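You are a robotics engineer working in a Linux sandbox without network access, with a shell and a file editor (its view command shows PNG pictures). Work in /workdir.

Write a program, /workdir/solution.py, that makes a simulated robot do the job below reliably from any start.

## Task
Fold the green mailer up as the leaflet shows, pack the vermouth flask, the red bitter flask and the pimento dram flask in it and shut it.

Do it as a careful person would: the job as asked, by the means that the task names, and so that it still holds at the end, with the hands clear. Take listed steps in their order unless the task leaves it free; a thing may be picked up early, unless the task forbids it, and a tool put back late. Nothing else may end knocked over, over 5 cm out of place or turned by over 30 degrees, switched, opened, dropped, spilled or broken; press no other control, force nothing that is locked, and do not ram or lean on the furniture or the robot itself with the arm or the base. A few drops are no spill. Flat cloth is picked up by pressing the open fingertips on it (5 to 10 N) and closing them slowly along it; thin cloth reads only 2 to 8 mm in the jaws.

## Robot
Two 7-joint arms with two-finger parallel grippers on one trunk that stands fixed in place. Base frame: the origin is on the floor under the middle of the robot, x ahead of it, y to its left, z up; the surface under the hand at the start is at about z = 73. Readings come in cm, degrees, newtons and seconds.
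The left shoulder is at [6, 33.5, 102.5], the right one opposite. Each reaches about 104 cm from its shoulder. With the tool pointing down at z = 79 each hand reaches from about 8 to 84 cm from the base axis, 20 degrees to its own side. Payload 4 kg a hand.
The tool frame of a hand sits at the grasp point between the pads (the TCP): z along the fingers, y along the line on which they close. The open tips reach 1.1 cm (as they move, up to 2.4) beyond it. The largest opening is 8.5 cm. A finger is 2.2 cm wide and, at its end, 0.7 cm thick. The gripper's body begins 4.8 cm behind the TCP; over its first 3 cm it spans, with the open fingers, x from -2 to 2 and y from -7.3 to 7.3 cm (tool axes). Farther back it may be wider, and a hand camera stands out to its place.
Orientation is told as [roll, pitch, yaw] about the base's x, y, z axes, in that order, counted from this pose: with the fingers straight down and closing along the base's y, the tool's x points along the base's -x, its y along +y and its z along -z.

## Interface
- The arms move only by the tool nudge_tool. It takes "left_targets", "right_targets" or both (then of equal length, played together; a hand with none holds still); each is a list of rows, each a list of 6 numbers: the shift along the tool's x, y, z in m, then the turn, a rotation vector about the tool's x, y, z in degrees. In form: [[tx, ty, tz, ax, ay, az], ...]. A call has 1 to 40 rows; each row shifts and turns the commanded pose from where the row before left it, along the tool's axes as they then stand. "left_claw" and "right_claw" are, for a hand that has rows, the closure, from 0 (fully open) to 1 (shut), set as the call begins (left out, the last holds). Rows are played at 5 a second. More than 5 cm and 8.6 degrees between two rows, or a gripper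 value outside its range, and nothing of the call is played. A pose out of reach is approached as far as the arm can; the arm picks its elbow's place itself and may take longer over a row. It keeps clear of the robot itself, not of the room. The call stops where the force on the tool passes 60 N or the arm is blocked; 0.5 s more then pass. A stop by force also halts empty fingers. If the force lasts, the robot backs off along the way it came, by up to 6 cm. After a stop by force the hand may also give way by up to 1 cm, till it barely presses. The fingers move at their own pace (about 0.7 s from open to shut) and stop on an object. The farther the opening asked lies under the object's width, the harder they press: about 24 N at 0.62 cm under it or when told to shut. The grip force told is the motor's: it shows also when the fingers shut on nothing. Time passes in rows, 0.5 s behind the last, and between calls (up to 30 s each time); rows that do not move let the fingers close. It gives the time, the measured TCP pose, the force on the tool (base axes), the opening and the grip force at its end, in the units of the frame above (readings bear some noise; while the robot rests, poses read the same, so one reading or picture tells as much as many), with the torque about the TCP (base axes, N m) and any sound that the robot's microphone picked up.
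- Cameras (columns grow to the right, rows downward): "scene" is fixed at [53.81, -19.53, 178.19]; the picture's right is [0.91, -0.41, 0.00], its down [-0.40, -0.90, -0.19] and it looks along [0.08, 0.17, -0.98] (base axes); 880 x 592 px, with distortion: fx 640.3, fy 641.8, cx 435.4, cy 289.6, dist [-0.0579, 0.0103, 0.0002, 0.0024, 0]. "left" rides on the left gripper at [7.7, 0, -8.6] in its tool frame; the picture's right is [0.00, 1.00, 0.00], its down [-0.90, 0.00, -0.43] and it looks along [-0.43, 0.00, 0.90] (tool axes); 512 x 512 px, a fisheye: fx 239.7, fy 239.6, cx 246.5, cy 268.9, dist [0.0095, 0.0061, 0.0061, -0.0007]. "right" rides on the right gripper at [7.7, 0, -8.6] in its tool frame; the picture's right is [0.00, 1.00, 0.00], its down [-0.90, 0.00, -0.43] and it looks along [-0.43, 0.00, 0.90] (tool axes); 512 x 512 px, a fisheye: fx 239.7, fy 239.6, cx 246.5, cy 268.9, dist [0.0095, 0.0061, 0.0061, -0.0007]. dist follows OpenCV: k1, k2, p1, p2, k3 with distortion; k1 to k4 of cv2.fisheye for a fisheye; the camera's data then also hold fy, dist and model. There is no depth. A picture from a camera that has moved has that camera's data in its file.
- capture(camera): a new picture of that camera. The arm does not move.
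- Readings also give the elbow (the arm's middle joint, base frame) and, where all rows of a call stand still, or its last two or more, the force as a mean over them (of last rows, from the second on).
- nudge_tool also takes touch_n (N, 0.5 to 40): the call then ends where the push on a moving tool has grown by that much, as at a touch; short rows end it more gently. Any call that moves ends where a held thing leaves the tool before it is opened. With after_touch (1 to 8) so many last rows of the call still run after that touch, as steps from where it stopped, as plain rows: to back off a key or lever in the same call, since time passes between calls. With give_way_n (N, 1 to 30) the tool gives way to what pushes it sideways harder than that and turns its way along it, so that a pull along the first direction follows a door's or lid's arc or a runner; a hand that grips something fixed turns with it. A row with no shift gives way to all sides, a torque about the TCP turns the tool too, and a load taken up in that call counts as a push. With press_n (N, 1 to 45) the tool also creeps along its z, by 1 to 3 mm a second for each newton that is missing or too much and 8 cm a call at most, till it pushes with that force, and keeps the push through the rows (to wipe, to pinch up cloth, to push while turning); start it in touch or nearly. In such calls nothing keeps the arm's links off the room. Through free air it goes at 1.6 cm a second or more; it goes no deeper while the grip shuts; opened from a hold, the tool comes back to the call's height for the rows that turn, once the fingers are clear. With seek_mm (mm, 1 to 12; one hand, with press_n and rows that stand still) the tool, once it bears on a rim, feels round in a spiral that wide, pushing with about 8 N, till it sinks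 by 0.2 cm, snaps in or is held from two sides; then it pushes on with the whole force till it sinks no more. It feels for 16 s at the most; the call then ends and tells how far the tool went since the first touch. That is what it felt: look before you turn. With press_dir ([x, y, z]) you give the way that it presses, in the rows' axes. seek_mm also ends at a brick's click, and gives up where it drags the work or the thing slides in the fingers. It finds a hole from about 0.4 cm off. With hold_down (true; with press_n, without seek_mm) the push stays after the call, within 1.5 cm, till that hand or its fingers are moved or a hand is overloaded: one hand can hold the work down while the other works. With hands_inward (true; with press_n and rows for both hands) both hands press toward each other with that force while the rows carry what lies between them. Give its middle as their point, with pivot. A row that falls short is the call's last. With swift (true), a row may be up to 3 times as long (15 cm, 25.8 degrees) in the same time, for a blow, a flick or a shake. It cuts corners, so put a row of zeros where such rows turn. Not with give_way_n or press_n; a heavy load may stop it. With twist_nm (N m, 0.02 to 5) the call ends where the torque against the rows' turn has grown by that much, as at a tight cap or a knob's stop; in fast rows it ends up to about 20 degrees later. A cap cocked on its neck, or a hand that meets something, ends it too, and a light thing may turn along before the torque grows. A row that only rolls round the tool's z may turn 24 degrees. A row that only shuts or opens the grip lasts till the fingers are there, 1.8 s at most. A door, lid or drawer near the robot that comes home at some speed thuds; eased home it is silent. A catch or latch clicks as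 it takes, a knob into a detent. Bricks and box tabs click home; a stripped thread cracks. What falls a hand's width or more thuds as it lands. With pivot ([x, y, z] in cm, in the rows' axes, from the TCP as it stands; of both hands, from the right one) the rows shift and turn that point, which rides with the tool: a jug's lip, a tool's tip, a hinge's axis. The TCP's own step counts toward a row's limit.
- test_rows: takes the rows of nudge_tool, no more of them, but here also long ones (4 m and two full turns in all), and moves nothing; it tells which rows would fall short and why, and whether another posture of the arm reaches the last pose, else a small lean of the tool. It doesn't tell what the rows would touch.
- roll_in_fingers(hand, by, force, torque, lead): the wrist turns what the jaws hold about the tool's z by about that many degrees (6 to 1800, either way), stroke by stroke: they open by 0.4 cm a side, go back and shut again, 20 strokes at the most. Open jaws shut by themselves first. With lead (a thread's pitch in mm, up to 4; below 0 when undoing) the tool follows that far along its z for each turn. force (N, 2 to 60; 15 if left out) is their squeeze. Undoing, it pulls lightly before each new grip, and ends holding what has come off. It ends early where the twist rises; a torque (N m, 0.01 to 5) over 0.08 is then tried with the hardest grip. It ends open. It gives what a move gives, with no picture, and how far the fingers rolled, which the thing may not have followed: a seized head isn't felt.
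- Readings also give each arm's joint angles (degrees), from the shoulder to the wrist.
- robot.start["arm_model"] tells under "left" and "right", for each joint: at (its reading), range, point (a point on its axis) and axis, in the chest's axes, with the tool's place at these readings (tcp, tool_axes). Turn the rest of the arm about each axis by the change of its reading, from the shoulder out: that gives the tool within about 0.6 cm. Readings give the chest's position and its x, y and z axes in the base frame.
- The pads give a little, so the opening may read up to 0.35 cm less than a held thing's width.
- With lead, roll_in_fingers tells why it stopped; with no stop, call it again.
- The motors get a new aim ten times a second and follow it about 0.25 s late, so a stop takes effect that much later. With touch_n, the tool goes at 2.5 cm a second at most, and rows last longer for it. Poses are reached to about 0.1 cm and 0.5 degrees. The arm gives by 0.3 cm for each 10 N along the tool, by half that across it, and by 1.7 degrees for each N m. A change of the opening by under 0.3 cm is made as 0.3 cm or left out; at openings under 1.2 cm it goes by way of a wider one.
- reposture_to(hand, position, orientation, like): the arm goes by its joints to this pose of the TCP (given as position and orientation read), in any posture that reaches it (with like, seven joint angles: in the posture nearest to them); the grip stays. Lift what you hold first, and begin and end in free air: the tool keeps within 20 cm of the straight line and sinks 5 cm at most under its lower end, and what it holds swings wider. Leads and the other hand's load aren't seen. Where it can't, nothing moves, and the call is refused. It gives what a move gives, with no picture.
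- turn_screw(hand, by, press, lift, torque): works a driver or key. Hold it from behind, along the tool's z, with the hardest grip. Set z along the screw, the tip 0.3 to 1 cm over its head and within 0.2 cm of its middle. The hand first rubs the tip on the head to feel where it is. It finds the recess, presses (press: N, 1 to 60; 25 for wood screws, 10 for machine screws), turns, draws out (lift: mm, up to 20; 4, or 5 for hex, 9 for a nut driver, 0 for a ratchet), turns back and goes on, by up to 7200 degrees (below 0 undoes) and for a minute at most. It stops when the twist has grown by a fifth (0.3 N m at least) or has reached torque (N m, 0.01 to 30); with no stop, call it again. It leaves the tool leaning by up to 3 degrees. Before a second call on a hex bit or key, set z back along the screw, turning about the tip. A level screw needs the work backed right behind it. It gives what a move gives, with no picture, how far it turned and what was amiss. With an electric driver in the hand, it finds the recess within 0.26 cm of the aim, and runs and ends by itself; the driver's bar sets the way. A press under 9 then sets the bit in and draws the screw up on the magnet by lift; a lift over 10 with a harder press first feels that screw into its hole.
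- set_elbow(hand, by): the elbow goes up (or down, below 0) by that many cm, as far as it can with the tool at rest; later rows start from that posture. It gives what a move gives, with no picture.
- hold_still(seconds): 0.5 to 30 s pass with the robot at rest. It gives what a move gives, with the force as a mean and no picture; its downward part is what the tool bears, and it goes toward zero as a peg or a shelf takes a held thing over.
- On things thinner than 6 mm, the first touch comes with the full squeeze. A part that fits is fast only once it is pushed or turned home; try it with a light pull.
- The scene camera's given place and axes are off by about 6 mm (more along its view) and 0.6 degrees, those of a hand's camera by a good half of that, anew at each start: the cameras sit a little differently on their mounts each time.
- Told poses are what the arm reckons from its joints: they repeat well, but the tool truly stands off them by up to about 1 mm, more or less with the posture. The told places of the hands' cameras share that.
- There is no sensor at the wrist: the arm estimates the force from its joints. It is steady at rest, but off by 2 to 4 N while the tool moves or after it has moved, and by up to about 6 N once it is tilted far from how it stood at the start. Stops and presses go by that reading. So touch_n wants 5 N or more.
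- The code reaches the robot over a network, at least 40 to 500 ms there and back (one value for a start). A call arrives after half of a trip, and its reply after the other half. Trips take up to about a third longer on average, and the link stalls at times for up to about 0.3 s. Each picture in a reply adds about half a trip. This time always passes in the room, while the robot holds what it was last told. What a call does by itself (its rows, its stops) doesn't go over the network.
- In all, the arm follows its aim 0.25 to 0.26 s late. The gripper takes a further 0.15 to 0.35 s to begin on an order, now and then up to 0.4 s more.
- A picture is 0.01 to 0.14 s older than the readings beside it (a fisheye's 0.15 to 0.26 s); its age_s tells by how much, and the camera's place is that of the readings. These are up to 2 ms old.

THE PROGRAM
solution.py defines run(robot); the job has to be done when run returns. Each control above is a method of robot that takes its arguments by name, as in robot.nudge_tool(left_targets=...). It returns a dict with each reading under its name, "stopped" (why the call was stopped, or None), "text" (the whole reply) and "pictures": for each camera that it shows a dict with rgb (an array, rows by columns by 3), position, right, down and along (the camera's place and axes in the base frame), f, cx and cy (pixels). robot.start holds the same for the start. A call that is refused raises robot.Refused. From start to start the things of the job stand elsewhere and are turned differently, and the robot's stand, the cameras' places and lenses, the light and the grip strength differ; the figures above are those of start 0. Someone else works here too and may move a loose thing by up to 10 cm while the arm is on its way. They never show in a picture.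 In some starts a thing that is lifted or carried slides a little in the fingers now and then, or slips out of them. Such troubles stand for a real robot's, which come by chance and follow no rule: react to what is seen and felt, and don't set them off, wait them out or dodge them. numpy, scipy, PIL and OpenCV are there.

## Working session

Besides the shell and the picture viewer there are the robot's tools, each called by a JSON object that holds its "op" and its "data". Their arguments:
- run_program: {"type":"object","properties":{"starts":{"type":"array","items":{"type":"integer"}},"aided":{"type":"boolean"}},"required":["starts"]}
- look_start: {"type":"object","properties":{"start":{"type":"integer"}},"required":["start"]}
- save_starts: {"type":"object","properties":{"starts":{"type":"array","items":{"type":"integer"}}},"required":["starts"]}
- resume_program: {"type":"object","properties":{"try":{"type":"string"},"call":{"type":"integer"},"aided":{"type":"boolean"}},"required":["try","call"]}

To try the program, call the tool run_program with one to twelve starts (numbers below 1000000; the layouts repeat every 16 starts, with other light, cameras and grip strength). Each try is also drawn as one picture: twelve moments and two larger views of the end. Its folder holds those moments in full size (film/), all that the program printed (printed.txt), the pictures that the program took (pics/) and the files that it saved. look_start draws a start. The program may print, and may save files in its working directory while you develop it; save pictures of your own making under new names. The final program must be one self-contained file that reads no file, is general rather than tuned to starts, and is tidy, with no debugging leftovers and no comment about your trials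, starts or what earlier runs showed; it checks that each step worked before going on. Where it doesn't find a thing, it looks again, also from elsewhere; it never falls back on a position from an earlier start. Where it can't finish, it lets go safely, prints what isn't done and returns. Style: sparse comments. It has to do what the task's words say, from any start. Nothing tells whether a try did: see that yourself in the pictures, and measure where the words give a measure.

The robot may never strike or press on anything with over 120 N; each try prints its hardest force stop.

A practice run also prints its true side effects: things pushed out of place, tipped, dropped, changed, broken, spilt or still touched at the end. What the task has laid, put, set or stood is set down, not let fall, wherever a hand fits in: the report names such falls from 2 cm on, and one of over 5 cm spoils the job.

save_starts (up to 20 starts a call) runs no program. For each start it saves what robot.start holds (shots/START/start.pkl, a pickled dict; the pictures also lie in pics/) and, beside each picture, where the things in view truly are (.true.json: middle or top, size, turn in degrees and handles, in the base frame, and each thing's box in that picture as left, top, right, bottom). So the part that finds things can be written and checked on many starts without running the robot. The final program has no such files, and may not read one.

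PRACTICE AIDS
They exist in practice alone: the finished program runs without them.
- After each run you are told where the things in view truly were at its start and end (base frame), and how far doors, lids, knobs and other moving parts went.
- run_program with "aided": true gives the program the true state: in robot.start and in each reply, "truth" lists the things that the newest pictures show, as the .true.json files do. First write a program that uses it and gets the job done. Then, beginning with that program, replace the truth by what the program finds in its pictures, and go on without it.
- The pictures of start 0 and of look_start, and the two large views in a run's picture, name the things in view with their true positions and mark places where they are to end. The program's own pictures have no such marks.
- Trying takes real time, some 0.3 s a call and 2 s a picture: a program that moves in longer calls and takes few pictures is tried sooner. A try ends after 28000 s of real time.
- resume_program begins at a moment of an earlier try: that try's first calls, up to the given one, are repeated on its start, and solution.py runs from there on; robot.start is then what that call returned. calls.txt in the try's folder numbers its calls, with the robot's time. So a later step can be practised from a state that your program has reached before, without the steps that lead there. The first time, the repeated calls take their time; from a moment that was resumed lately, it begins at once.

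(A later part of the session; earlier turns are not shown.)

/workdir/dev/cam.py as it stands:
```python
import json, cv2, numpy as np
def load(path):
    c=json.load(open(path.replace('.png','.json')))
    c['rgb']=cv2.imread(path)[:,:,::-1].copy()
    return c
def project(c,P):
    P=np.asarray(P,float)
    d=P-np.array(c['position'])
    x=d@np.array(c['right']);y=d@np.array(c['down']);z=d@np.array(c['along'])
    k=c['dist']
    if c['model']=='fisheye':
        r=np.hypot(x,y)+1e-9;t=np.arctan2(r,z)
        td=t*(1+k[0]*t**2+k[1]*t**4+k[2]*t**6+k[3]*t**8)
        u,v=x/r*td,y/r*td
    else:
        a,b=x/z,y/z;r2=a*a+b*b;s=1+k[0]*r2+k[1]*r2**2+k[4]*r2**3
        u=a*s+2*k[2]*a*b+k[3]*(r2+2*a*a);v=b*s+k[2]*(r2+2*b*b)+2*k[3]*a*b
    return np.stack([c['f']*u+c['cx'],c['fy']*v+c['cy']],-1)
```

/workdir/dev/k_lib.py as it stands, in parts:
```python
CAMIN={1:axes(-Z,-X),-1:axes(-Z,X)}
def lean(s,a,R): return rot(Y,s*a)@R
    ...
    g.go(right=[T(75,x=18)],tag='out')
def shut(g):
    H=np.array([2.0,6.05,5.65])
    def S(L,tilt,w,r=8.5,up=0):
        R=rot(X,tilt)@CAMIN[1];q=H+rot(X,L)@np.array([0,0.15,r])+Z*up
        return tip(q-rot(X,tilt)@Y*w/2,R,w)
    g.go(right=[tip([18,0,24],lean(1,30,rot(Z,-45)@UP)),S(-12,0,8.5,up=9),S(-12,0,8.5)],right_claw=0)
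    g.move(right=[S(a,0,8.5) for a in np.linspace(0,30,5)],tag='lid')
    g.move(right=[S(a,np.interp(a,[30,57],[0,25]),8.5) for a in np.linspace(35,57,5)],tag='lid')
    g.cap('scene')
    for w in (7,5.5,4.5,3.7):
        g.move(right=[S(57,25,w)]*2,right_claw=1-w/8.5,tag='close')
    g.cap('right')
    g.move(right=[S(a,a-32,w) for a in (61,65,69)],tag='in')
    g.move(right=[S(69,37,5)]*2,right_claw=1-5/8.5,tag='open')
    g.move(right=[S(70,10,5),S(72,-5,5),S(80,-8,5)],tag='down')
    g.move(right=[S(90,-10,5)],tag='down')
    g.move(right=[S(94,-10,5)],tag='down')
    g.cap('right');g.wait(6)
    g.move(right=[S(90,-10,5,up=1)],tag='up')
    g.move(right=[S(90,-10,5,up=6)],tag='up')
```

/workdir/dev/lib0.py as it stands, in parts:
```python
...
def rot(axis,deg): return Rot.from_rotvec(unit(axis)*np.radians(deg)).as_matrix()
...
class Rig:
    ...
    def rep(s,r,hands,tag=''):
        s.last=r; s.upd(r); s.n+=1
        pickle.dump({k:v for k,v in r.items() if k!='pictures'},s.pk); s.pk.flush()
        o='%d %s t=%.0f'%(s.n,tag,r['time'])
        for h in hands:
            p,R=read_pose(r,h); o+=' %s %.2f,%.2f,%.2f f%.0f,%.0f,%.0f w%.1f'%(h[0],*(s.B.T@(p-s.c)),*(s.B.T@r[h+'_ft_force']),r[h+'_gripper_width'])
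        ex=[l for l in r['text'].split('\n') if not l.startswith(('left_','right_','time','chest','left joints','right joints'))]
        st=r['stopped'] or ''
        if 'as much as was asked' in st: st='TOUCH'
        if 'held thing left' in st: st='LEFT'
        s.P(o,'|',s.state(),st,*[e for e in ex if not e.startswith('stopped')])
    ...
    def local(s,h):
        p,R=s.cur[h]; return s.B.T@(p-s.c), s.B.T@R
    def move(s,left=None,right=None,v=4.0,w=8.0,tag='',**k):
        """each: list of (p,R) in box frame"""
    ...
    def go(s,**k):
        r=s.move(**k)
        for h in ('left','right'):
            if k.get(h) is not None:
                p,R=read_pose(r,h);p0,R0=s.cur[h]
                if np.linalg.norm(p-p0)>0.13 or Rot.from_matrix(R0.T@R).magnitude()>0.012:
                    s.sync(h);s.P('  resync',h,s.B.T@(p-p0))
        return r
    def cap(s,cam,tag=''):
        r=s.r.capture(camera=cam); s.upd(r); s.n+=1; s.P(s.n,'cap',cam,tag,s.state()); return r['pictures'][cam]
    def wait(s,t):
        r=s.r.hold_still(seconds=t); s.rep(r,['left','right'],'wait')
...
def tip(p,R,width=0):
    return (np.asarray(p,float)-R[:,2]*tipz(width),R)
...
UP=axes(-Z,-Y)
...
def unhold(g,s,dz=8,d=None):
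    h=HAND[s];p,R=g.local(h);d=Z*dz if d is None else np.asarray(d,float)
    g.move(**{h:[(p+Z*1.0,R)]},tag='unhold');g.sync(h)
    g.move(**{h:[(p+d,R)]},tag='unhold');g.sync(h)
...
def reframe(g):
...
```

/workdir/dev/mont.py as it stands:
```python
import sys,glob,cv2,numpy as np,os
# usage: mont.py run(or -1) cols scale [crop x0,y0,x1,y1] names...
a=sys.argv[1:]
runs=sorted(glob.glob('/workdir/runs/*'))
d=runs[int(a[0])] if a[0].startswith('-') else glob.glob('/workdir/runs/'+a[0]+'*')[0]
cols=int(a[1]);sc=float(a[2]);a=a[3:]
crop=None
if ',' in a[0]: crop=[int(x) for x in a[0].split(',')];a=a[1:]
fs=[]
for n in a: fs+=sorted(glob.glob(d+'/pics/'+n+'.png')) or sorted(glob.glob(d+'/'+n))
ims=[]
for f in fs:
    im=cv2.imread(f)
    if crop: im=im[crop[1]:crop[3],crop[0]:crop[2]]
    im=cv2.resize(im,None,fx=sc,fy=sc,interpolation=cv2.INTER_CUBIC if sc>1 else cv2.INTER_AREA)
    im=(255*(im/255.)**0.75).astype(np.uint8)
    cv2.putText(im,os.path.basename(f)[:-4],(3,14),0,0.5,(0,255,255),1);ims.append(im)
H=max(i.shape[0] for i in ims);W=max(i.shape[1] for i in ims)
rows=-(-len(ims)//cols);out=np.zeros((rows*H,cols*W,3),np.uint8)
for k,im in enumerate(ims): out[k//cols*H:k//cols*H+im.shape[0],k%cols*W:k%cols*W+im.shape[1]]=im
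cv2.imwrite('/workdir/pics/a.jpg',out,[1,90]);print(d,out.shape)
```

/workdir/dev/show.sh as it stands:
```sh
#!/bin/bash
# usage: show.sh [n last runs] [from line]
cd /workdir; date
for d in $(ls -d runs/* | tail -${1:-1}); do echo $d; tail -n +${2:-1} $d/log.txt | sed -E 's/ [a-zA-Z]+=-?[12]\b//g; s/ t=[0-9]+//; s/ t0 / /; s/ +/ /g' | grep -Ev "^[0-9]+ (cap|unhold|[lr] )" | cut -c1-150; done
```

```bash
cd /workdir; dev/show.sh 1 1 | sed -E 's/ [lr][fb]e=(89|90|91)//g; s/ [lr][oti]=[0-9]+//g' | grep -v resync
```

```text
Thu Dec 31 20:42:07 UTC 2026
runs/027_start1
3 hold r 10.47,-2.57,7.67 f4,-2,22 w0.0 | F=89 B=89 
5 wing l -12.04,3.23,11.15 f-7,4,-1 w0.0 | box -0.1,-0.1,0.2 -90 L=4 lw=76 
6 wing l -7.99,4.36,11.21 f-5,-2,-2 w0.0 | box -0.1,-0.1,0.1 -90 B=89 L=-4 lw=167 
7 wait l -8.02,4.36,11.21 f-5,-2,-1 w0.0 r 10.39,-2.56,7.65 f3,-1,22 w0.0 | box -0.1,-0.1,0.1 -91 B=89 L=-4
8 rel l -19.73,-0.11,11.83 f-2,3,-1 w0.0 | F=89 lw=98 
12 hold l -10.49,-2.52,7.62 f-2,-1,19 w0.0 | F=89 B=89 lw=98 
14 pinch r 7.61,6.13,20.80 f1,3,-2 w0.3 | box 0.0,0.0,0.2 -91 F=89 B=89 lw=98 
15 tuck r 7.62,3.40,19.80 f0,2,4 w0.3 | box 0.0,0.0,0.2 -90 F=89 B=89 T=44 lw=98 
16 tuck r 7.65,2.33,17.18 f2,2,2 w0.3 | box -0.0,0.1,0.2 -90 F=89 B=89 T=89 lw=98 
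17 tuck r 7.61,2.84,15.21 f1,2,2 w0.3 | F=89 T=121 lw=98 
18 wait l -10.51,-2.32,7.61 f-2,-1,22 w0.0 r 7.63,2.85,15.18 f1,3,3 w0.3 | box -0.0,0.1,0.1 -90 F=89 T=121
19 rel r 7.61,2.42,18.11 f-2,3,2 w0.3 | F=89 B=90 T=75 lw=98 
20 open r 7.58,2.45,18.06 f-1,3,0 w2.1 | F=89 B=90 T=71 lw=98 
21 out r 20.23,2.38,18.06 f-3,3,0 w2.1 | F=89 B=90 T=71 lw=98 
24 wing r 12.08,3.26,11.08 f3,5,-0 w0.0 | box -0.0,0.1,0.3 -90 t1 lw=98 rw=72 
25 wing r 8.11,4.38,11.08 f1,0,0 w0.0 | box -0.0,0.1,0.2 -90 L=-4 lw=98 rw=160 
26 wait l -10.51,-2.30,7.63 f-1,-2,23 w0.0 r 8.10,4.41,11.08 f-0,0,-0 w0.0 | L=-4 lw=98 rw=159 
27 rel r 19.80,-0.13,11.80 f-2,2,0 w0.0 | box -0.1,0.2,0.1 -90 F=90 lw=98 rw=94 
30 lid r 2.02,-2.38,14.21 f-1,3,3 w8.5 | box -0.0,0.1,0.1 -90 F=90 L=27 T=71 lw=98 rw=94 
31 lid r 1.99,-5.29,9.60 f-1,3,2 w8.5 | F=90 L=54 T=71 lw=98 rw=94 
33 close r 1.98,-5.00,10.45 f-1,1,2 w7.1 | F=90 L=54 T=71 lw=98 rw=94 
34 close r 2.02,-4.12,11.41 f1,3,6 w6.2 | F=90 L=49 T=76 lw=98 rw=94 
35 close r 2.01,-3.47,12.05 f-1,5,8 w5.8 | F=90 L=44 T=84 lw=98 rw=94 
36 close r 2.01,-3.26,12.28 f-2,5,6 w5.7 | F=90 L=42 T=86 lw=98 rw=94 
38 in r 1.98,-4.41,10.32 f2,2,11 w5.7 | F=90 L=53 T=86 lw=98 rw=94 
39 open r 2.00,-4.71,9.84 f2,3,12 w5.8 | F=90 L=56 T=83 lw=98 rw=94 
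40 down r 1.93,-5.34,10.77 f7,-12,19 w5.3 | box -0.3,0.8,0.1 -88 F=90 L=80 T=-17 lw=129 rw=94 
41 down r 1.94,-5.24,10.65 f14,-14,42 w5.6 | F=90 L=81 T=-18 lw=133 rw=94 
42 down r 1.93,-5.27,10.51 f18,-17,49 w5.5 | F=90 L=81 T=-19 lw=144 rw=94 
44 wait l -10.84,-2.12,7.55 f-7,0,23 w0.0 r 1.90,-5.28,10.20 f16,-15,44 w5.7 | F=90 L=83 T=-20 lw=140 rw=9
45 up r 1.93,-5.30,10.43 f9,-10,21 w5.3 | F=90 L=83 T=-23 lw=141 rw=94 
46 up r 2.00,-4.64,14.07 f-2,0,1 w4.8 | box -0.2,1.0,0.2 -87 F=90 B=90 L=60 T=-3 lw=99 rw=94 LEFT
47 up+ r 2.07,-4.55,14.33 f-1,-1,0 w5.0 | F=90 B=90 L=58 lw=98 rw=94 
```

```bash
cd /workdir
python3 - <<'E'
s=open('dev/k_lib.py').read()
s=s[:s.index('def shut')]+'''def ridge(g):
    R=CAMIN[1]
    P=lambda w,z:tip([2,6.25-w/2,z],R,w)
    g.go(right=[tip([18,0,24],lean(1,30,rot(Z,-45)@UP)),P(3.8,24),P(3.8,20)],right_claw=1-3.8/8.5)
    g.move(right=[P(3.8,16.5),P(3.8,14)],tag='ridge')
    for w,z in ((2.6,13.2),(1.4,13.0)):
        g.move(right=[P(w,z)],tag='ridge');g.move(right=[P(w,z)],right_claw=1-w/8.5,tag='close')
    g.move(right=[P(0.7,13)]*3,right_claw=1,tag='pinch');g.wait(6)
    g.move(right=[P(0.7,13.5),P(4,14.5),P(8.5,14.6),P(8.5,14.6)],right_claw=0,tag='open')
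def shut(g):
    H=np.array([2.0,6.05,5.65])
    def S(L,tilt,w,r=9,up=0):
        R=rot(X,tilt)@CAMIN[1];q=H+rot(X,L)@np.array([0,0.15,r])+Z*up
        return tip(q-rot(X,tilt)@Y*w/2,R,w)
    g.move(right=[S(a,0,8.5) for a in np.linspace(0,30,5)],tag='lid')
    g.move(right=[S(a,np.interp(a,[30,60],[0,22]),8.5) for a in np.linspace(35,60,5)],tag='lid')
    g.cap('scene')
    for w in (6,4.5,3.7,3.1):
        g.move(right=[S(60,22,w)]*2,right_claw=1-w/8.5,tag='close')
    g.cap('right')
    g.move(right=[S(a,a-38,w) for a in (64,68,73)],tag='in')
    g.move(right=[S(73,35,5)]*2,right_claw=1-5/8.5,tag='open')
    g.move(right=[S(74,10,5),S(76,-5,5),S(82,-8,5)],tag='down')
    g.move(right=[S(90,-10,5)],tag='down')
    g.move(right=[S(94,-10,5)],tag='down')
    g.cap('right');g.wait(6)
    g.move(right=[S(90,-10,5,up=1)],tag='up')
    g.move(right=[S(90,-10,5,up=6)],tag='up')
'''
open('dev/k_lib.py','w').write(s)
E
cat > dev/k2.py <<'E'
def run(robot):
    g=Rig(robot);g.cap('scene');reframe(g)
    ridge(g);shut(g)
    unhold(g,-1,d=[-10,-2,8]);g.go(right=[tip([22,-10,16],UP)]);g.cap('scene')
E
cat dev/lib0.py dev/k_lib.py dev/k2.py > solution.py
```

```text
(no output)
```

{"op": "resume_program", "data": {"try": "027_start1", "call": 188, "aided": true}}

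```text
start 1: the program ran to its end; ended at 474 s after 31 calls; force stops 0; side effects: none; picture: runs/028_start1/film.png
truly, at the start (base frame, cm): green mailer middle [42.6, 16.0, 73.1], turned -94.0 degrees; vermouth flask middle [31.9, -9.3, 74.1], turned 152.0 degrees; green mailer inside top [43.0, 16.0, 73.3], turned -94.0 degrees; red bitter flask middle [57.6, -3.6, 74.1], turned 110.0 degrees; pimento dram flask middle [56.7, -16.8, 74.1], turned 165.0 degrees; green mailer right inner wall middle [41.4, -2.7, 73.1], turned to 0.0 degrees (shut 90.0, open 0.0); green mailer right wall top middle [41.6, 0.4, 73.1], turned to 0.0 degrees (shut 90.0, open 0.0); green mailer right back ear middle [50.3, 3.4, 73.1], turned to 0.0 degrees (shut 90.0, open 0.0); green mailer right lid wing middle [59.1, 4.2, 73.1], turned to 0.0 degrees (shut 90.0, open 0.0); green mailer right outer wall middle [41.8, 3.5, 73.1], turned to -0.0 degrees (shut 90.0, open 0.0); green mailer left outer wall middle [43.4, 28.6, 73.1], turned to -0.0 degrees (shut 90.0, open 0.0); green mailer left wall top middle [43.5, 31.7, 73.1], turned to 0.0 degrees (shut 90.0, open 0.0); green mailer left back ear middle [51.8, 27.6, 73.1], turned to 0.0 degrees (shut 90.0, open 0.0); green mailer left inner wall middle [43.7, 34.7, 73.1], turned to 0.0 degrees (shut 90.0, open 0.0); green mailer left front ear middle [34.8, 28.6, 73.1], turned to -0.0 degrees (shut 90.0, open 0.0); green mailer back wall middle [51.2, 15.5, 73.1], turned to -0.0 degrees (shut 90.0, open 0.0)
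truly, at the end (base frame, cm): green mailer middle [41.2, 15.4, 73.1], turned -95.0 degrees; vermouth flask middle [34.8, -10.5, 74.1], turned 152.0 degrees; green mailer inside top [41.6, 15.4, 73.3], turned -95.0 degrees; red bitter flask middle [57.6, -3.6, 74.1], turned 110.0 degrees; pimento dram flask middle [56.7, -16.8, 74.1], turned 165.0 degrees; green mailer left lid wing middle [42.0, 23.8, 81.3], turned to 97.8 degrees (shut 90.0, open 0.0); green mailer left wall top middle [42.0, 24.9, 78.6], turned to 93.8 degrees (shut 90.0, open 0.0); green mailer right lid wing middle [40.6, 6.9, 81.3], turned to 93.8 degrees (shut 90.0, open 0.0); green mailer left outer wall middle [42.0, 25.2, 75.9], turned to 89.5 degrees (shut 90.0, open 0.0); green mailer left inner wall middle [42.0, 24.5, 75.9], turned to 85.4 degrees (shut 90.0, open 0.0); green mailer right wall top middle [40.4, 5.9, 78.6], turned to 93.5 degrees (shut 90.0, open 0.0); green mailer right outer wall middle [40.4, 5.6, 75.9], turned to 89.5 degrees (shut 90.0, open 0.0); green mailer right inner wall middle [40.5, 6.3, 75.9], turned to 85.7 degrees (shut 90.0, open 0.0); green mailer tuck flap middle [37.5, 15.7, 84.5], turned to 102.9 degrees (shut 90.0, open 0.0); green mailer lid middle [42.8, 15.3, 82.6], turned to 45.0 degrees (shut 90.0, open 0.0); green mailer front wall middle [35.3, 15.9, 75.9], turned to 89.5 degrees (shut 90.0, open 0.0)
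truly, parts that move: green mailer right inner wall turns from 90 (shut) to 0 (open) degrees: 0 at the start, 0 to 85.7 on the way, 85.7 at the end; green mailer right wall top turns from 90 (shut) to 0 (open) degrees: 0 at the start, 0 to 93.6 on the way, 93.5 at the end; green mailer right back ear turns from 90 (shut) to 0 (open) degrees: 0 at the start, 0 to 0 on the way, 0 at the end; green mailer right lid wing turns from 90 (shut) to 0 (open) degrees: 0 at the start, 0 to 160.4 on the way, 93.8 at the end; green mailer right outer wall turns from 90 (shut) to 0 (open) degrees: -0 at the start, -0 to 90.5 on the way, 89.5 at the end; green mailer left outer wall turns from 90 (shut) to 0 (open) degrees: -0 at the start, -0 to 90.5 on the way, 89.5 at the end; green mailer left wall top turns from 90 (shut) to 0 (open) degrees: 0 at the start, 0 to 95 on the way, 93.8 at the end; green mailer left back ear turns from 90 (shut) to 0 (open) degrees: 0 at the start, 0 to 0 on the way, 0 at the end
```

```bash
cd /workdir; dev/show.sh 1 1 | sed -E 's/ [lr][fb]e=(89|90|91)//g; s/ [lr][oti]=[0-9]+//g' | grep -v resync; tail -1 runs/028*/log.txt
```

```text
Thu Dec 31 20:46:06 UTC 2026
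runs/028_start1
3 ridge r 1.96,4.34,16.41 f-2,-1,4 w3.8 | F=90 B=90 L=4 T=135 lw=98 rw=94 
4 ridge r 2.04,4.95,15.74 f0,-2,5 w3.8 | F=90 B=90 T=144 lw=98 rw=94 
5 close r 2.03,5.00,15.75 f1,-2,5 w2.6 | F=90 B=90 T=148 lw=98 rw=94 
6 ridge r 2.06,5.51,15.49 f1,-2,4 w2.6 | F=90 B=89 T=153 lw=98 rw=94 
7 close r 1.99,5.60,15.55 f-1,-1,0 w1.2 | box 0.0,0.0,0.2 -90 F=90 B=89 T=167 lw=98 rw=94 
8 pinch r 2.04,5.86,15.49 f-1,-2,1 w0.9 | box 0.1,0.0,0.1 -90 F=90 B=89 T=172 lw=98 rw=94 
9 wait l -10.41,-2.44,7.62 f-1,-2,23 w0.0 r 2.04,5.86,15.49 f-1,-2,1 w0.9 | F=90 B=89 T=172 lw=98 rw=94 
10 open r 2.00,2.10,15.70 f0,0,0 w8.5 | F=90 B=91 T=104 lw=98 rw=94 
11 lid r 2.02,-2.52,14.69 f-0,4,2 w8.5 | F=90 B=91 L=26 T=103 lw=98 rw=94 
12 lid r 1.96,-5.94,9.74 f-1,1,2 w8.5 | F=90 L=56 T=103 lw=98 rw=94 
14 close r 1.97,-5.06,10.98 f1,-2,2 w6.0 | F=90 L=56 T=103 lw=98 rw=94 
15 close r 1.99,-4.48,11.49 f-0,-1,2 w4.5 | F=90 L=56 T=103 lw=98 rw=94 
16 close r 1.98,-4.16,11.73 f1,-1,2 w3.7 | F=90 L=56 T=103 lw=98 rw=94 
17 close r 1.98,-3.91,11.94 f-1,1,1 w3.2 | F=90 L=56 T=113 lw=98 rw=94 
19 in r 1.96,-5.00,9.56 f-0,1,4 w3.2 | F=90 L=69 T=114 lw=108 rw=94 
20 open r 1.98,-5.68,8.73 f0,2,2 w5.1 | F=90 L=69 T=103 lw=108 rw=94 
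21 down r 1.91,-4.47,10.31 f3,3,13 w5.2 | F=90 L=72 T=103 lw=114 rw=94 
22 down r 1.89,-4.36,8.91 f0,8,9 w5.4 | box 0.3,-0.8,0.2 -94 F=90 L=74 T=103 lw=117 rw=94 
23 down r 1.84,-4.50,8.15 f0,6,7 w5.5 | box 0.3,-0.8,0.1 -94 F=90 L=74 T=103 lw=116 rw=94 
25 wait l -10.43,-2.55,7.57 f-3,-3,22 w0.0 r 1.84,-4.52,8.16 f0,6,7 w5.5 | F=90 L=74 T=103 lw=115 rw=94 
26 up r 1.87,-5.08,9.52 f-0,-1,2 w5.3 | F=90 L=73 T=103 lw=106 rw=94 
27 up r 1.97,-5.01,14.37 f-1,1,-0 w5.0 | F=90 B=91 L=51 T=103 lw=98 rw=94 
31 cap scene  F=90 L=45 T=103 lo=90 ro=90 lt=94 rt=94 li=85 ri=86 lw=98 rw=94
```

```bash
cd /workdir
python3 - <<'E'
s=open('dev/k_lib.py').read()
s=s.replace("""    g.move(right=[S(a,0,8.5) for a in np.linspace(0,30,5)],tag='lid')
    g.move(right=[S(a,np.interp(a,[30,60],[0,22]),8.5) for a in np.linspace(35,60,5)],tag='lid')
    g.cap('scene')
    for w in (6,4.5,3.7,3.1):""","""    g.move(right=[S(a,np.interp(a,[30,60],[0,22]),8.5) for a in np.linspace(0,50,8)],tag='lid')
    unhold(g,-1,d=[-10,-2,6])
    g.move(right=[S(a,np.interp(a,[30,60],[0,22]),8.5) for a in np.linspace(55,60,2)],tag='lid')
    g.cap('scene')
    for w in (4.5,3.2):""")
open('dev/k_lib.py','w').write(s)
E
cat > dev/k2.py <<'E'
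def run(robot):
    g=Rig(robot);g.cap('scene');reframe(g)
    shut(g);g.wait(10)
    g.go(right=[tip([22,-10,16],UP)]);g.cap('scene')
E
cat dev/lib0.py dev/k_lib.py dev/k2.py > solution.py
```

```text
(no output)
```

{"op": "resume_program", "data": {"try": "028_start1", "call": 198, "aided": true}}

```text
start 1: the program ran to its end; ended at 482 s after 21 calls; force stops 0; side effects: none; picture: runs/029_start1/film.png
truly, at the start (base frame, cm): green mailer middle [42.6, 16.0, 73.1], turned -94.0 degrees; vermouth flask middle [31.9, -9.3, 74.1], turned 152.0 degrees; green mailer inside top [43.0, 16.0, 73.3], turned -94.0 degrees; red bitter flask middle [57.6, -3.6, 74.1], turned 110.0 degrees; pimento dram flask middle [56.7, -16.8, 74.1], turned 165.0 degrees; green mailer right inner wall middle [41.4, -2.7, 73.1], turned to 0.0 degrees (shut 90.0, open 0.0); green mailer right wall top middle [41.6, 0.4, 73.1], turned to 0.0 degrees (shut 90.0, open 0.0); green mailer right back ear middle [50.3, 3.4, 73.1], turned to 0.0 degrees (shut 90.0, open 0.0); green mailer right lid wing middle [59.1, 4.2, 73.1], turned to 0.0 degrees (shut 90.0, open 0.0); green mailer right outer wall middle [41.8, 3.5, 73.1], turned to -0.0 degrees (shut 90.0, open 0.0); green mailer left outer wall middle [43.4, 28.6, 73.1], turned to -0.0 degrees (shut 90.0, open 0.0); green mailer left wall top middle [43.5, 31.7, 73.1], turned to 0.0 degrees (shut 90.0, open 0.0); green mailer left back ear middle [51.8, 27.6, 73.1], turned to 0.0 degrees (shut 90.0, open 0.0); green mailer left inner wall middle [43.7, 34.7, 73.1], turned to 0.0 degrees (shut 90.0, open 0.0); green mailer left front ear middle [34.8, 28.6, 73.1], turned to -0.0 degrees (shut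 90.0, open 0.0); green mailer back wall middle [51.2, 15.5, 73.1], turned to -0.0 degrees (shut 90.0, open 0.0)
truly, at the end (base frame, cm): green mailer middle [41.5, 16.5, 73.1], turned -91.0 degrees; vermouth flask middle [34.8, -10.5, 74.1], turned 152.0 degrees; green mailer inside top [41.9, 16.5, 73.3], turned -91.0 degrees; red bitter flask middle [57.6, -3.6, 74.1], turned 110.0 degrees; pimento dram flask middle [56.7, -16.8, 74.1], turned 165.0 degrees; green mailer left wall top middle [41.7, 26.1, 78.6], turned to 93.1 degrees (shut 90.0, open 0.0); green mailer left lid wing middle [41.4, 25.0, 80.1], turned to 97.6 degrees (shut 90.0, open 0.0); green mailer left outer wall middle [41.7, 26.4, 75.9], turned to 89.5 degrees (shut 90.0, open 0.0); green mailer left inner wall middle [41.7, 25.7, 75.9], turned to 86.2 degrees (shut 90.0, open 0.0); green mailer right lid wing middle [41.0, 8.0, 80.1], turned to 93.8 degrees (shut 90.0, open 0.0); green mailer right wall top middle [41.3, 7.0, 78.6], turned to 93.5 degrees (shut 90.0, open 0.0); green mailer tuck flap middle [36.8, 16.6, 82.5], turned to 102.7 degrees (shut 90.0, open 0.0); green mailer right outer wall middle [41.3, 6.7, 75.9], turned to 89.5 degrees (shut 90.0, open 0.0); green mailer lid middle [42.4, 16.5, 81.7], turned to 56.3 degrees (shut 90.0, open 0.0); green mailer right inner wall middle [41.3, 7.4, 75.9], turned to 85.7 degrees (shut 90.0, open 0.0); green mailer front wall middle [35.6, 16.7, 75.9], turned to 89.4 degrees (shut 90.0, open 0.0)
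truly, parts that move: green mailer right inner wall turns from 90 (shut) to 0 (open) degrees: 0 at the start, 0 to 85.7 on the way, 85.7 at the end; green mailer right wall top turns from 90 (shut) to 0 (open) degrees: 0 at the start, 0 to 93.6 on the way, 93.5 at the end; green mailer right back ear turns from 90 (shut) to 0 (open) degrees: 0 at the start, 0 to 0 on the way, 0 at the end; green mailer right lid wing turns from 90 (shut) to 0 (open) degrees: 0 at the start, 0 to 93.9 on the way, 93.8 at the end; green mailer right outer wall turns from 90 (shut) to 0 (open) degrees: -0 at the start, -0 to 89.5 on the way, 89.5 at the end; green mailer left outer wall turns from 90 (shut) to 0 (open) degrees: -0 at the start, -0 to 90.4 on the way, 89.5 at the end; green mailer left wall top turns from 90 (shut) to 0 (open) degrees: 0 at the start, 0 to 94.1 on the way, 93.1 at the end; green mailer left back ear turns from 90 (shut) to 0 (open) degrees: 0 at the start, 0 to 0 on the way, 0 at the end
```

```bash
cd /workdir; dev/show.sh 1 1 | sed -E 's/ [lr][fb]e=(89|90|91)//g; s/ [lr][oti]=[0-9]+//g' | grep -v resync; tail -1 runs/029*/log.txt
```

```text
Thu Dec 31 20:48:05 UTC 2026
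runs/029_start1
2 lid r 2.00,-5.15,11.61 f-1,3,1 w8.5 | box 0.0,0.0,0.1 -90 F=90 L=46 T=103 lw=98 rw=94 
5 lid r 1.88,-6.06,9.74 f-2,0,4 w8.5 | box -0.1,-0.3,0.1 -90 F=90 B=91 L=55 T=103 lw=98 rw=94 
7 close r 1.95,-4.54,11.54 f0,-1,1 w4.6 | box -0.1,-0.6,0.1 -90 F=90 B=91 L=54 T=103 lw=98 rw=94 
8 close r 1.96,-4.04,11.91 f-1,-0,0 w3.2 | box -0.1,-0.7,0.1 -90 F=90 B=91 L=54 T=121 lw=98 rw=94 
10 in r 1.98,-5.17,9.41 f-0,1,2 w3.2 | box 0.0,-0.5,0.1 -90 F=90 B=91 L=69 T=119 lw=98 rw=94 
11 open r 1.92,-5.74,8.80 f0,2,3 w5.1 | box 0.0,-0.8,0.1 -91 F=89 B=91 L=68 T=104 lw=98 rw=94 
12 down r 1.90,-5.09,9.58 f-0,-2,4 w5.0 | box 0.1,-1.2,0.1 -91 F=89 B=91 L=78 T=103 lw=98 rw=94 
13 down r 1.95,-5.07,8.33 f0,-1,4 w5.0 | box 0.1,-1.1,0.1 -91 F=89 B=91 L=89 T=103 lw=98 rw=94 
14 down r 1.91,-4.97,7.90 f0,-2,8 w5.0 | F=89 B=91 L=92 T=103 lw=98 rw=94 
16 wait l -20.52,-4.54,13.46 f-2,3,-1 w0.0 r 1.91,-4.97,7.89 f0,-1,8 w5.0 | F=89 B=91 L=92 T=103 lw=98 rw=94 
17 up r 1.96,-5.18,9.27 f-0,1,1 w5.0 | box 0.1,-1.2,0.1 -91 F=89 B=91 L=82 T=103 lw=98 rw=94 
18 up r 1.95,-5.16,14.25 f-0,1,-2 w5.0 | box 0.2,-1.6,0.1 -91 F=89 B=91 L=56 T=103 lw=98 rw=94 
19 wait l -20.53,-4.53,13.46 f-2,2,-1 w0.0 r 1.95,-5.16,14.21 f-0,1,-1 w5.0 | F=89 B=91 L=56 T=103 lw=98 rw=94 
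21 cap scene  F=89 L=56 T=103 lo=90 ro=90 lt=93 rt=94 li=86 ri=86 lw=98 rw=94
```

```bash
cd /workdir; cat > dev/k2.py <<'E'
def run(robot):
    g=Rig(robot);g.cap('scene');reframe(g)
    p,R=g.local('right')
    g.move(right=[(p-Z*0.3,R)]*8,press_n=25,tag='press');g.cap('scene')
    p,R=g.local('right')
    g.move(right=[(p-Z*0.3,R)]*8,press_n=42,tag='press');g.cap('right');g.cap('scene')
    g.wait(30)
    p,R=g.local('right')
    for k in (1.5,2.5,4,8): g.move(right=[(p+Z*k,R)],tag='up')
E
cat dev/lib0.py dev/k_lib.py dev/k2.py > solution.py
```

```text
(no output)
```

{"op": "resume_program", "data": {"try": "029_start1", "call": 212, "aided": true}}

```text
start 1: the program ran to its end; ended at 499 s after 11 calls; force stops 0; side effects: none; picture: runs/030_start1/film.png
truly, at the start (base frame, cm): green mailer middle [42.6, 16.0, 73.1], turned -94.0 degrees; vermouth flask middle [31.9, -9.3, 74.1], turned 152.0 degrees; green mailer inside top [43.0, 16.0, 73.3], turned -94.0 degrees; red bitter flask middle [57.6, -3.6, 74.1], turned 110.0 degrees; pimento dram flask middle [56.7, -16.8, 74.1], turned 165.0 degrees; green mailer right inner wall middle [41.4, -2.7, 73.1], turned to 0.0 degrees (shut 90.0, open 0.0); green mailer right wall top middle [41.6, 0.4, 73.1], turned to 0.0 degrees (shut 90.0, open 0.0); green mailer right back ear middle [50.3, 3.4, 73.1], turned to 0.0 degrees (shut 90.0, open 0.0); green mailer right lid wing middle [59.1, 4.2, 73.1], turned to 0.0 degrees (shut 90.0, open 0.0); green mailer right outer wall middle [41.8, 3.5, 73.1], turned to -0.0 degrees (shut 90.0, open 0.0); green mailer left outer wall middle [43.4, 28.6, 73.1], turned to -0.0 degrees (shut 90.0, open 0.0); green mailer left wall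 top middle [43.5, 31.7, 73.1], turned to 0.0 degrees (shut 90.0, open 0.0); green mailer left back ear middle [51.8, 27.6, 73.1], turned to 0.0 degrees (shut 90.0, open 0.0); green mailer left inner wall middle [43.7, 34.7, 73.1], turned to 0.0 degrees (shut 90.0, open 0.0); green mailer left front ear middle [34.8, 28.6, 73.1], turned to -0.0 degrees (shut 90.0, open 0.0); green mailer back wall middle [51.2, 15.5, 73.1], turned to -0.0 degrees (shut 90.0, open 0.0)
truly, at the end (base frame, cm): green mailer middle [43.8, 17.1, 73.1], turned -91.0 degrees; vermouth flask middle [34.8, -10.5, 74.1], turned 152.0 degrees; green mailer inside top [44.2, 17.1, 73.3], turned -91.0 degrees; red bitter flask middle [57.6, -3.6, 74.1], turned 110.0 degrees; pimento dram flask middle [56.7, -16.8, 74.1], turned 165.0 degrees; green mailer lid middle [43.8, 17.1, 78.4], turned to 90.9 degrees (shut 90.0, open 0.0); green mailer front wall middle [37.9, 17.2, 75.9], turned to 89.6 degrees (shut 90.0, open 0.0); green mailer tuck flap middle [38.8, 17.2, 75.9], turned to 102.7 degrees (shut 90.0, open 0.0); green mailer right wall top middle [43.7, 7.6, 78.6], turned to 93.5 degrees (shut 90.0, open 0.0); green mailer right lid wing middle [43.7, 8.5, 76.4], turned to 93.7 degrees (shut 90.0, open 0.0); green mailer right inner wall middle [43.7, 8.0, 75.9], turned to 85.7 degrees (shut 90.0, open 0.0); green mailer left wall top middle [43.9, 26.6, 78.6], turned to 93.1 degrees (shut 90.0, open 0.0); green mailer right outer wall middle [43.7, 7.2, 75.9], turned to 89.5 degrees (shut 90.0, open 0.0); green mailer left front ear middle [40.6, 26.6, 75.8], turned to 89.5 degrees (shut 90.0, open 0.0); green mailer left outer wall middle [43.9, 27.0, 75.9], turned to 89.5 degrees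 (shut 90.0, open 0.0); green mailer left lid wing middle [43.9, 25.5, 76.4], turned to 97.6 degrees (shut 90.0, open 0.0)
truly, parts that move: green mailer right inner wall turns from 90 (shut) to 0 (open) degrees: 0 at the start, 0 to 85.7 on the way, 85.7 at the end; green mailer right wall top turns from 90 (shut) to 0 (open) degrees: 0 at the start, 0 to 93.6 on the way, 93.5 at the end; green mailer right back ear turns from 90 (shut) to 0 (open) degrees: 0 at the start, 0 to 0 on the way, 0 at the end; green mailer right lid wing turns from 90 (shut) to 0 (open) degrees: 0 at the start, 0 to 93.9 on the way, 93.7 at the end; green mailer right outer wall turns from 90 (shut) to 0 (open) degrees: -0 at the start, -0 to 89.5 on the way, 89.5 at the end; green mailer left outer wall turns from 90 (shut) to 0 (open) degrees: -0 at the start, -0 to 90.4 on the way, 89.5 at the end; green mailer left wall top turns from 90 (shut) to 0 (open) degrees: 0 at the start, 0 to 94.1 on the way, 93.1 at the end; green mailer left back ear turns from 90 (shut) to 0 (open) degrees: 0 at the start, 0 to 0 on the way, 0 at the end
```

```bash
cd /workdir; dev/show.sh 1 1 | sed -E 's/ [lr][fb]e=(89|90|91)//g; s/ [lr][oti]=[0-9]+//g' | grep -v resync; python3 - <<'E'
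import pickle,glob
f=open(glob.glob('/workdir/runs/030*')[0]+'/replies.pkl','rb')
r=pickle.load(f)
for t in r['truth']:
    if t['name'].split()[-1] in('lid','flap','mailer','inside'): print(t)
E
cat runs/030*/printed.txt | tail -5
```

```text
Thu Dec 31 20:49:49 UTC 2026
runs/030_start1
2 press r 1.81,-3.92,7.23 f5,1,24 w5.2 | box -0.1,-0.6,0.1 -91 F=90 B=91 L=92 T=103 lw=98 rw=94 
4 press r 1.40,-4.32,5.58 f2,-1,2 w5.4 | box -0.5,1.6,0.2 -91 F=90 B=91 L=92 T=103 lw=98 rw=94 LEFT
7 wait l -20.55,-3.82,13.46 f-2,1,-1 w0.0 r 1.39,-4.33,5.62 f-1,-1,2 w5.3 | F=90 B=91 L=92 T=103 lw=98 rw=94 
8 up r 1.46,-4.39,6.97 f-1,1,1 w5.2 | box -0.5,1.7,0.1 -91 F=90 B=91 L=92 T=103 lw=98 rw=94 
9 up r 1.45,-4.32,7.96 f-1,-0,-0 w5.0 | box -0.5,1.8,0.1 -91 F=90 B=91 L=91 T=103 lw=98 rw=94 
10 up r 1.50,-4.28,9.47 f-0,-0,1 w5.0 | F=90 B=91 L=91 T=103 lw=98 rw=94 
11 up r 1.52,-4.25,13.42 f-1,-2,1 w5.0 | F=90 L=91 T=103 lw=98 rw=94 
{'name': 'green mailer', 'centre': [41.4, 16.7, 73.1], 'size': [19.6, 11.8, 0.3], 'yaw': -91.0, 'tilt': 0, 'foot_top_z': [73.0, 73.3]}
{'name': 'green mailer inside', 'top': [41.8, 16.7, 73.3], 'size': [15.2, 9.1], 'yaw': -91.0}
{'name': 'green mailer lid', 'centre': [41.4, 16.7, 78.4], 'moves': 'turns', 'axis': [-0.02, -1.0, 0.0], 'pivot': [47.1, 16.6, 78.6], 'now': 91.5, 'shut_open': [90.0, 0.0]}
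{'name': 'green mailer tuck flap', 'centre': [36.4, 16.8, 75.7], 'handles': [[36.8, 16.8, 74.2]], 'moves': 'turns', 'axis': [-0.02, -1.0, 0.0], 'pivot': [35.7, 16.8, 78.1], 'now': 102.6, 'shut_open': [90.0, 0.0]}
```

```bash
cd /workdir; python3 - <<'E'
import pickle,glob
for run in ('029','030'):
  f=open(glob.glob('/workdir/runs/'+run+'*')[0]+'/replies.pkl','rb')
  while True:
    try: r=pickle.load(f)
    except EOFError: break
    T={t['name'][13:]:t for t in r['truth']}
    if T['lid']['now']<75: continue
    print(run,r['time'],[T[k]['now'] for k in ('lid','tuck flap','front wall','back wall') if k in T],r['right_ft_force'],r['right_gripper_width'],[l for l in r['text'].split('\n') if not l.startswith(('left','right','time','chest'))])
E
ls runs/030*/pics; python3 dev/mont.py 030 3 1.5 280,130,600,420 '*scene' 
```

```text
029 455.9 [78.3, 102.8, 89.3, 91.4] [-1.7, 0.2, 3.9] 4.99 []
029 456.8 [88.8, 102.7, 89.4, 91.4] [-1.3, -0.4, 4.4] 4.99 []
029 457.7 [91.5, 102.7, 89.4, 91.4] [-1.5, -0.4, 8.2] 5.03 []
029 464.7 [91.5, 102.7, 89.4, 91.4] [-1.4, -0.4, 8.0] 5.03 []
029 466.4 [81.5, 102.7, 89.4, 91.4] [0.6, 0.0, 1.3] 4.99 []
030 460.9 [91.5, 102.6, 89.6, 91.4] [0.8, -4.9, 24.4] 5.23 []
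030 463.4 [91.5, 102.9, 89.6, 91.4] [-1.3, -1.8, 2.4] 5.38 ['stopped in row 8 (right hand): the held thing left the tool; the commanded pose is now the measured one']
030 494.8 [91.5, 102.8, 89.6, 91.4] [-1.3, 0.7, 1.7] 5.34 []
030 495.7 [91.5, 102.7, 89.6, 91.4] [0.7, 1.4, 1.4] 5.15 []
030 496.6 [91.0, 102.7, 89.6, 91.4] [-0.3, 0.6, -0.4] 5.03 []
030 497.6 [90.9, 102.7, 89.6, 91.4] [0.0, 0.1, 1.1] 4.99 []
030 498.5 [90.9, 102.7, 89.6] [-1.6, 1.0, 0.6] 4.99 []
262_scene.json
262_scene.png
264_scene.json
264_scene.png
266_right.json
266_right.png
267_scene.json
267_scene.png
/workdir/runs/030_start1 (435, 1440, 3)
```

View /workdir/runs/030_start1/film.png

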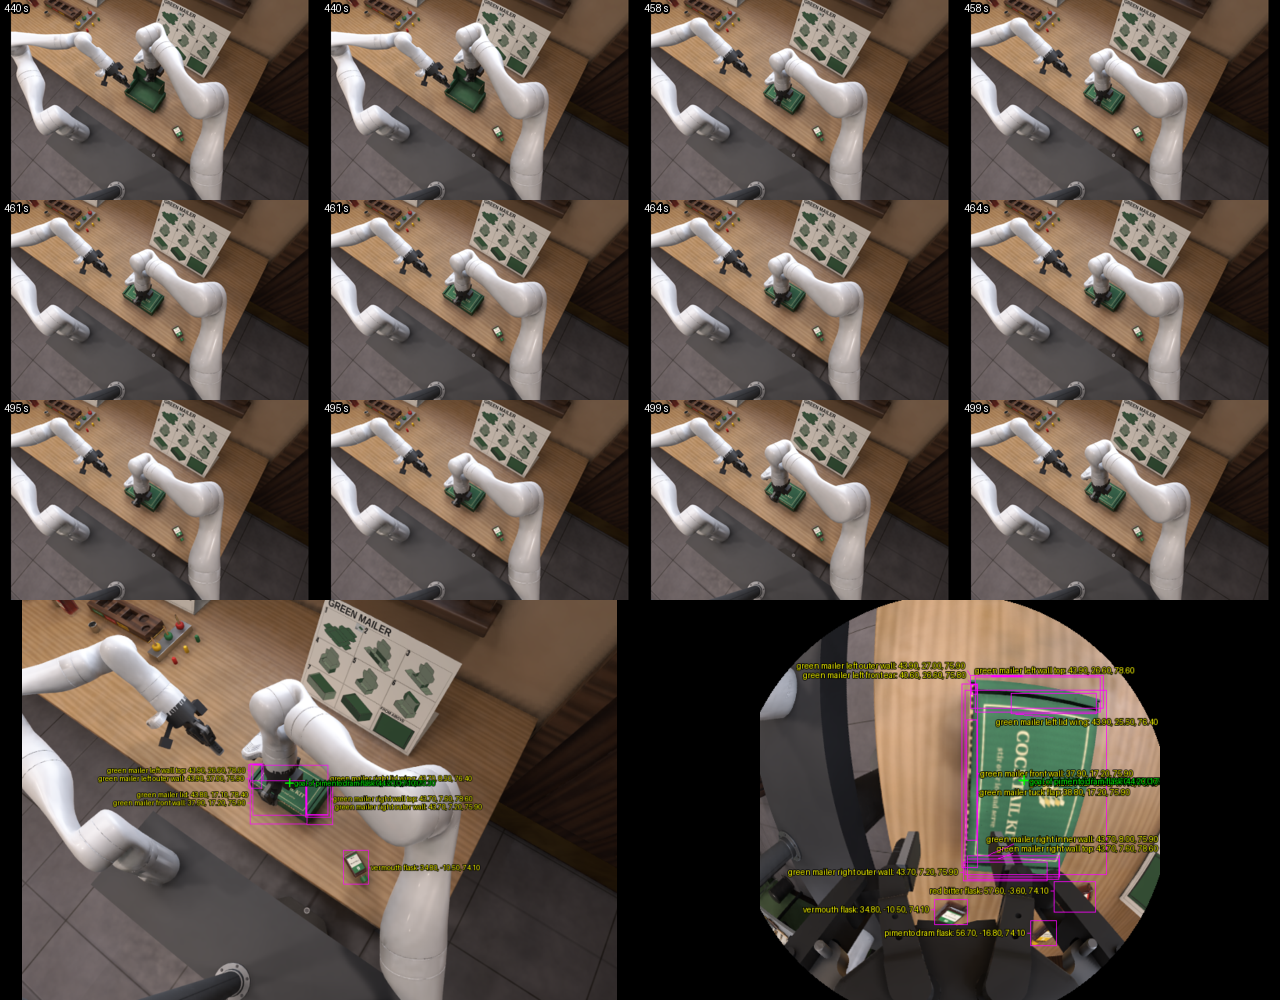

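```bash
cd /workdir
cat > dev/ortho16.py <<'E'
import sys,json,glob,cv2,numpy as np,pickle
sys.path.insert(0,'/workdir/dev')
from cam import *
ims=[]
sc=3.2
for k in range(16):
    st=pickle.load(open(f'shots/{k}/start.pkl','rb'));c=st['pictures']['scene']
    xs=100-np.arange(int(90*sc))/sc;ys=75-np.arange(int(125*sc))/sc
    P=np.stack(np.broadcast_arrays(xs[:,None],ys[None],73.0),-1)
    uv=project(c,P).astype(np.float32)
    im=cv2.remap(c['rgb'][:,:,::-1],uv[...,0],uv[...,1],cv2.INTER_LINEAR)
    q=lambda x,y:(int((75-y)*sc),int((100-x)*sc))
    for x in (20,40,60,80): cv2.line(im,q(x,75),q(x,70),(0,255,255),1)
    for y in (-40,-20,0,20,40,60): cv2.line(im,q(100,y),q(96,y),(0,255,255),1)
    T={}
    for f in glob.glob(f'shots/{k}/pics/*.true.json'):
        j=json.load(open(f))
        for t in (j if isinstance(j,list) else j.get('things',[])): T[t['name']]=t
    m=T.get('green mailer',{})
    print(k,m.get('centre'),m.get('size'),m.get('yaw'),[(n[0],t['centre'],t['yaw']) for n,t in T.items() if 'flask' in n],{n for n in T if 'mailer' not in n and 'flask' not in n} or '')
    cv2.putText(im,str(k),(3,30),0,0.7,(0,255,255),2);ims.append(im)
cv2.imwrite('pics/a.jpg',np.vstack([np.hstack(ims[i:i+4]) for i in range(0,16,4)]),[1,88])
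E
python3 dev/ortho16.py
```

```text
0 [53.8, 22.7, 73.1] [19.6, 11.8, 0.3] -71.0 [('v', [59.7, -15.2, 74.1], 76.0), ('r', [53.7, -26.9, 74.1], 41.0), ('p', [73.1, -22.5, 74.1], 26.0)] 
1 [42.6, 16.0, 73.1] [19.6, 11.8, 0.3] -94.0 [('v', [31.9, -9.3, 74.1], 152.0), ('r', [57.6, -3.6, 74.1], 110.0), ('p', [56.7, -16.8, 74.1], 165.0)] 
2 [49.9, 19.1, 73.2] [19.6, 11.8, 0.3] -146.0 [('v', [59.0, -29.4, 74.1], 119.0), ('r', [60.4, -16.7, 74.1], -168.0), ('p', [42.4, -24.5, 74.1], -82.0)] 
3 [36.9, 20.9, 73.1] [19.6, 11.8, 0.3] -112.0 [('v', [43.8, -6.4, 74.1], 133.0), ('r', [46.8, -18.0, 74.1], 126.0), ('p', [59.6, -9.4, 74.1], -52.0)] 
4 [45.1, 28.2, 73.2] [19.6, 11.8, 0.3] 21.0 [('v', [47.0, -16.5, 74.1], 95.0), ('r', [35.9, -0.2, 74.1], -81.0), ('p', [52.6, -2.8, 74.1], -92.0)] {'leaflet'}
5 [31.8, 4.0, 73.2] [19.6, 11.8, 0.3] -91.0 [('v', [27.8, -17.6, 74.4], 39.0), ('r', [41.3, -31.2, 74.1], 80.0), ('p', [47.4, -20.8, 74.1], 16.0)] 
6 [40.3, 20.4, 73.1] [19.6, 11.8, 0.3] -64.0 [('v', [38.3, -4.7, 74.1], 139.0), ('r', [33.9, -22.0, 74.1], -115.0), ('p', [49.0, -14.7, 74.1], 130.0)] 
7 [41.5, 22.2, 73.1] [19.6, 11.8, 0.3] -82.0 [('v', [27.0, -9.0, 74.1], -82.0), ('r', [36.1, -23.9, 74.1], -45.0), ('p', [49.4, -8.9, 74.1], -17.0)] 
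8 [46.5, 9.1, 73.2] [19.6, 11.8, 0.3] -126.0 [('v', [37.1, -14.1, 74.2], -4.0), ('r', [60.5, -10.8, 74.4], -115.0), ('p', [61.8, -21.7, 74.1], 56.0)] 
9 [34.4, 23.2, 73.2] [19.6, 11.8, 0.3] -111.0 [('v', [39.1, -4.1, 74.1], 148.0), ('r', [37.5, -16.7, 74.1], -71.0), ('p', [25.8, -5.5, 74.1], -36.0)] 
10 [42.4, 12.7, 73.2] [19.6, 11.8, 0.3] -72.0 [('v', [40.4, -4.3, 74.4], -95.0), ('r', [34.0, -14.1, 74.1], -118.0), ('p', [56.2, -8.3, 74.1], -45.0)] 
11 [47.1, 15.0, 73.2] [19.6, 11.8, 0.3] -89.0 [('v', [33.7, -3.2, 74.1], -114.0), ('r', [33.7, -14.1, 74.1], 62.0), ('p', [51.3, -11.5, 74.1], -7.0)] 
12 [43.6, 14.4, 73.2] [19.6, 11.8, 0.3] -122.0 [('v', [40.2, -19.8, 74.1], 145.0), ('r', [53.8, -7.1, 74.4], -6.0), ('p', [53.4, -20.1, 74.1], 127.0)] 
13 [48.9, 10.4, 73.1] [19.6, 11.8, 0.3] -69.0 [('v', [34.1, -29.0, 74.1], 177.0), ('r', [31.5, -18.2, 74.1], 67.0), ('p', [46.2, -14.8, 74.1], 45.0)] 
14 [40.5, 25.8, 73.2] [19.6, 11.8, 0.3] -119.0 [('v', [61.5, -10.5, 74.1], -28.0), ('r', [38.3, 1.2, 74.1], 67.0), ('p', [35.8, -20.5, 74.1], -5.0)] 
15 [35.5, 15.2, 73.1] [19.6, 11.8, 0.3] -101.0 [('v', [49.9, -30.6, 74.1], 149.0), ('r', [35.5, -25.7, 74.1], 79.0), ('p', [39.6, -14.8, 74.1], -65.0)] 
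```

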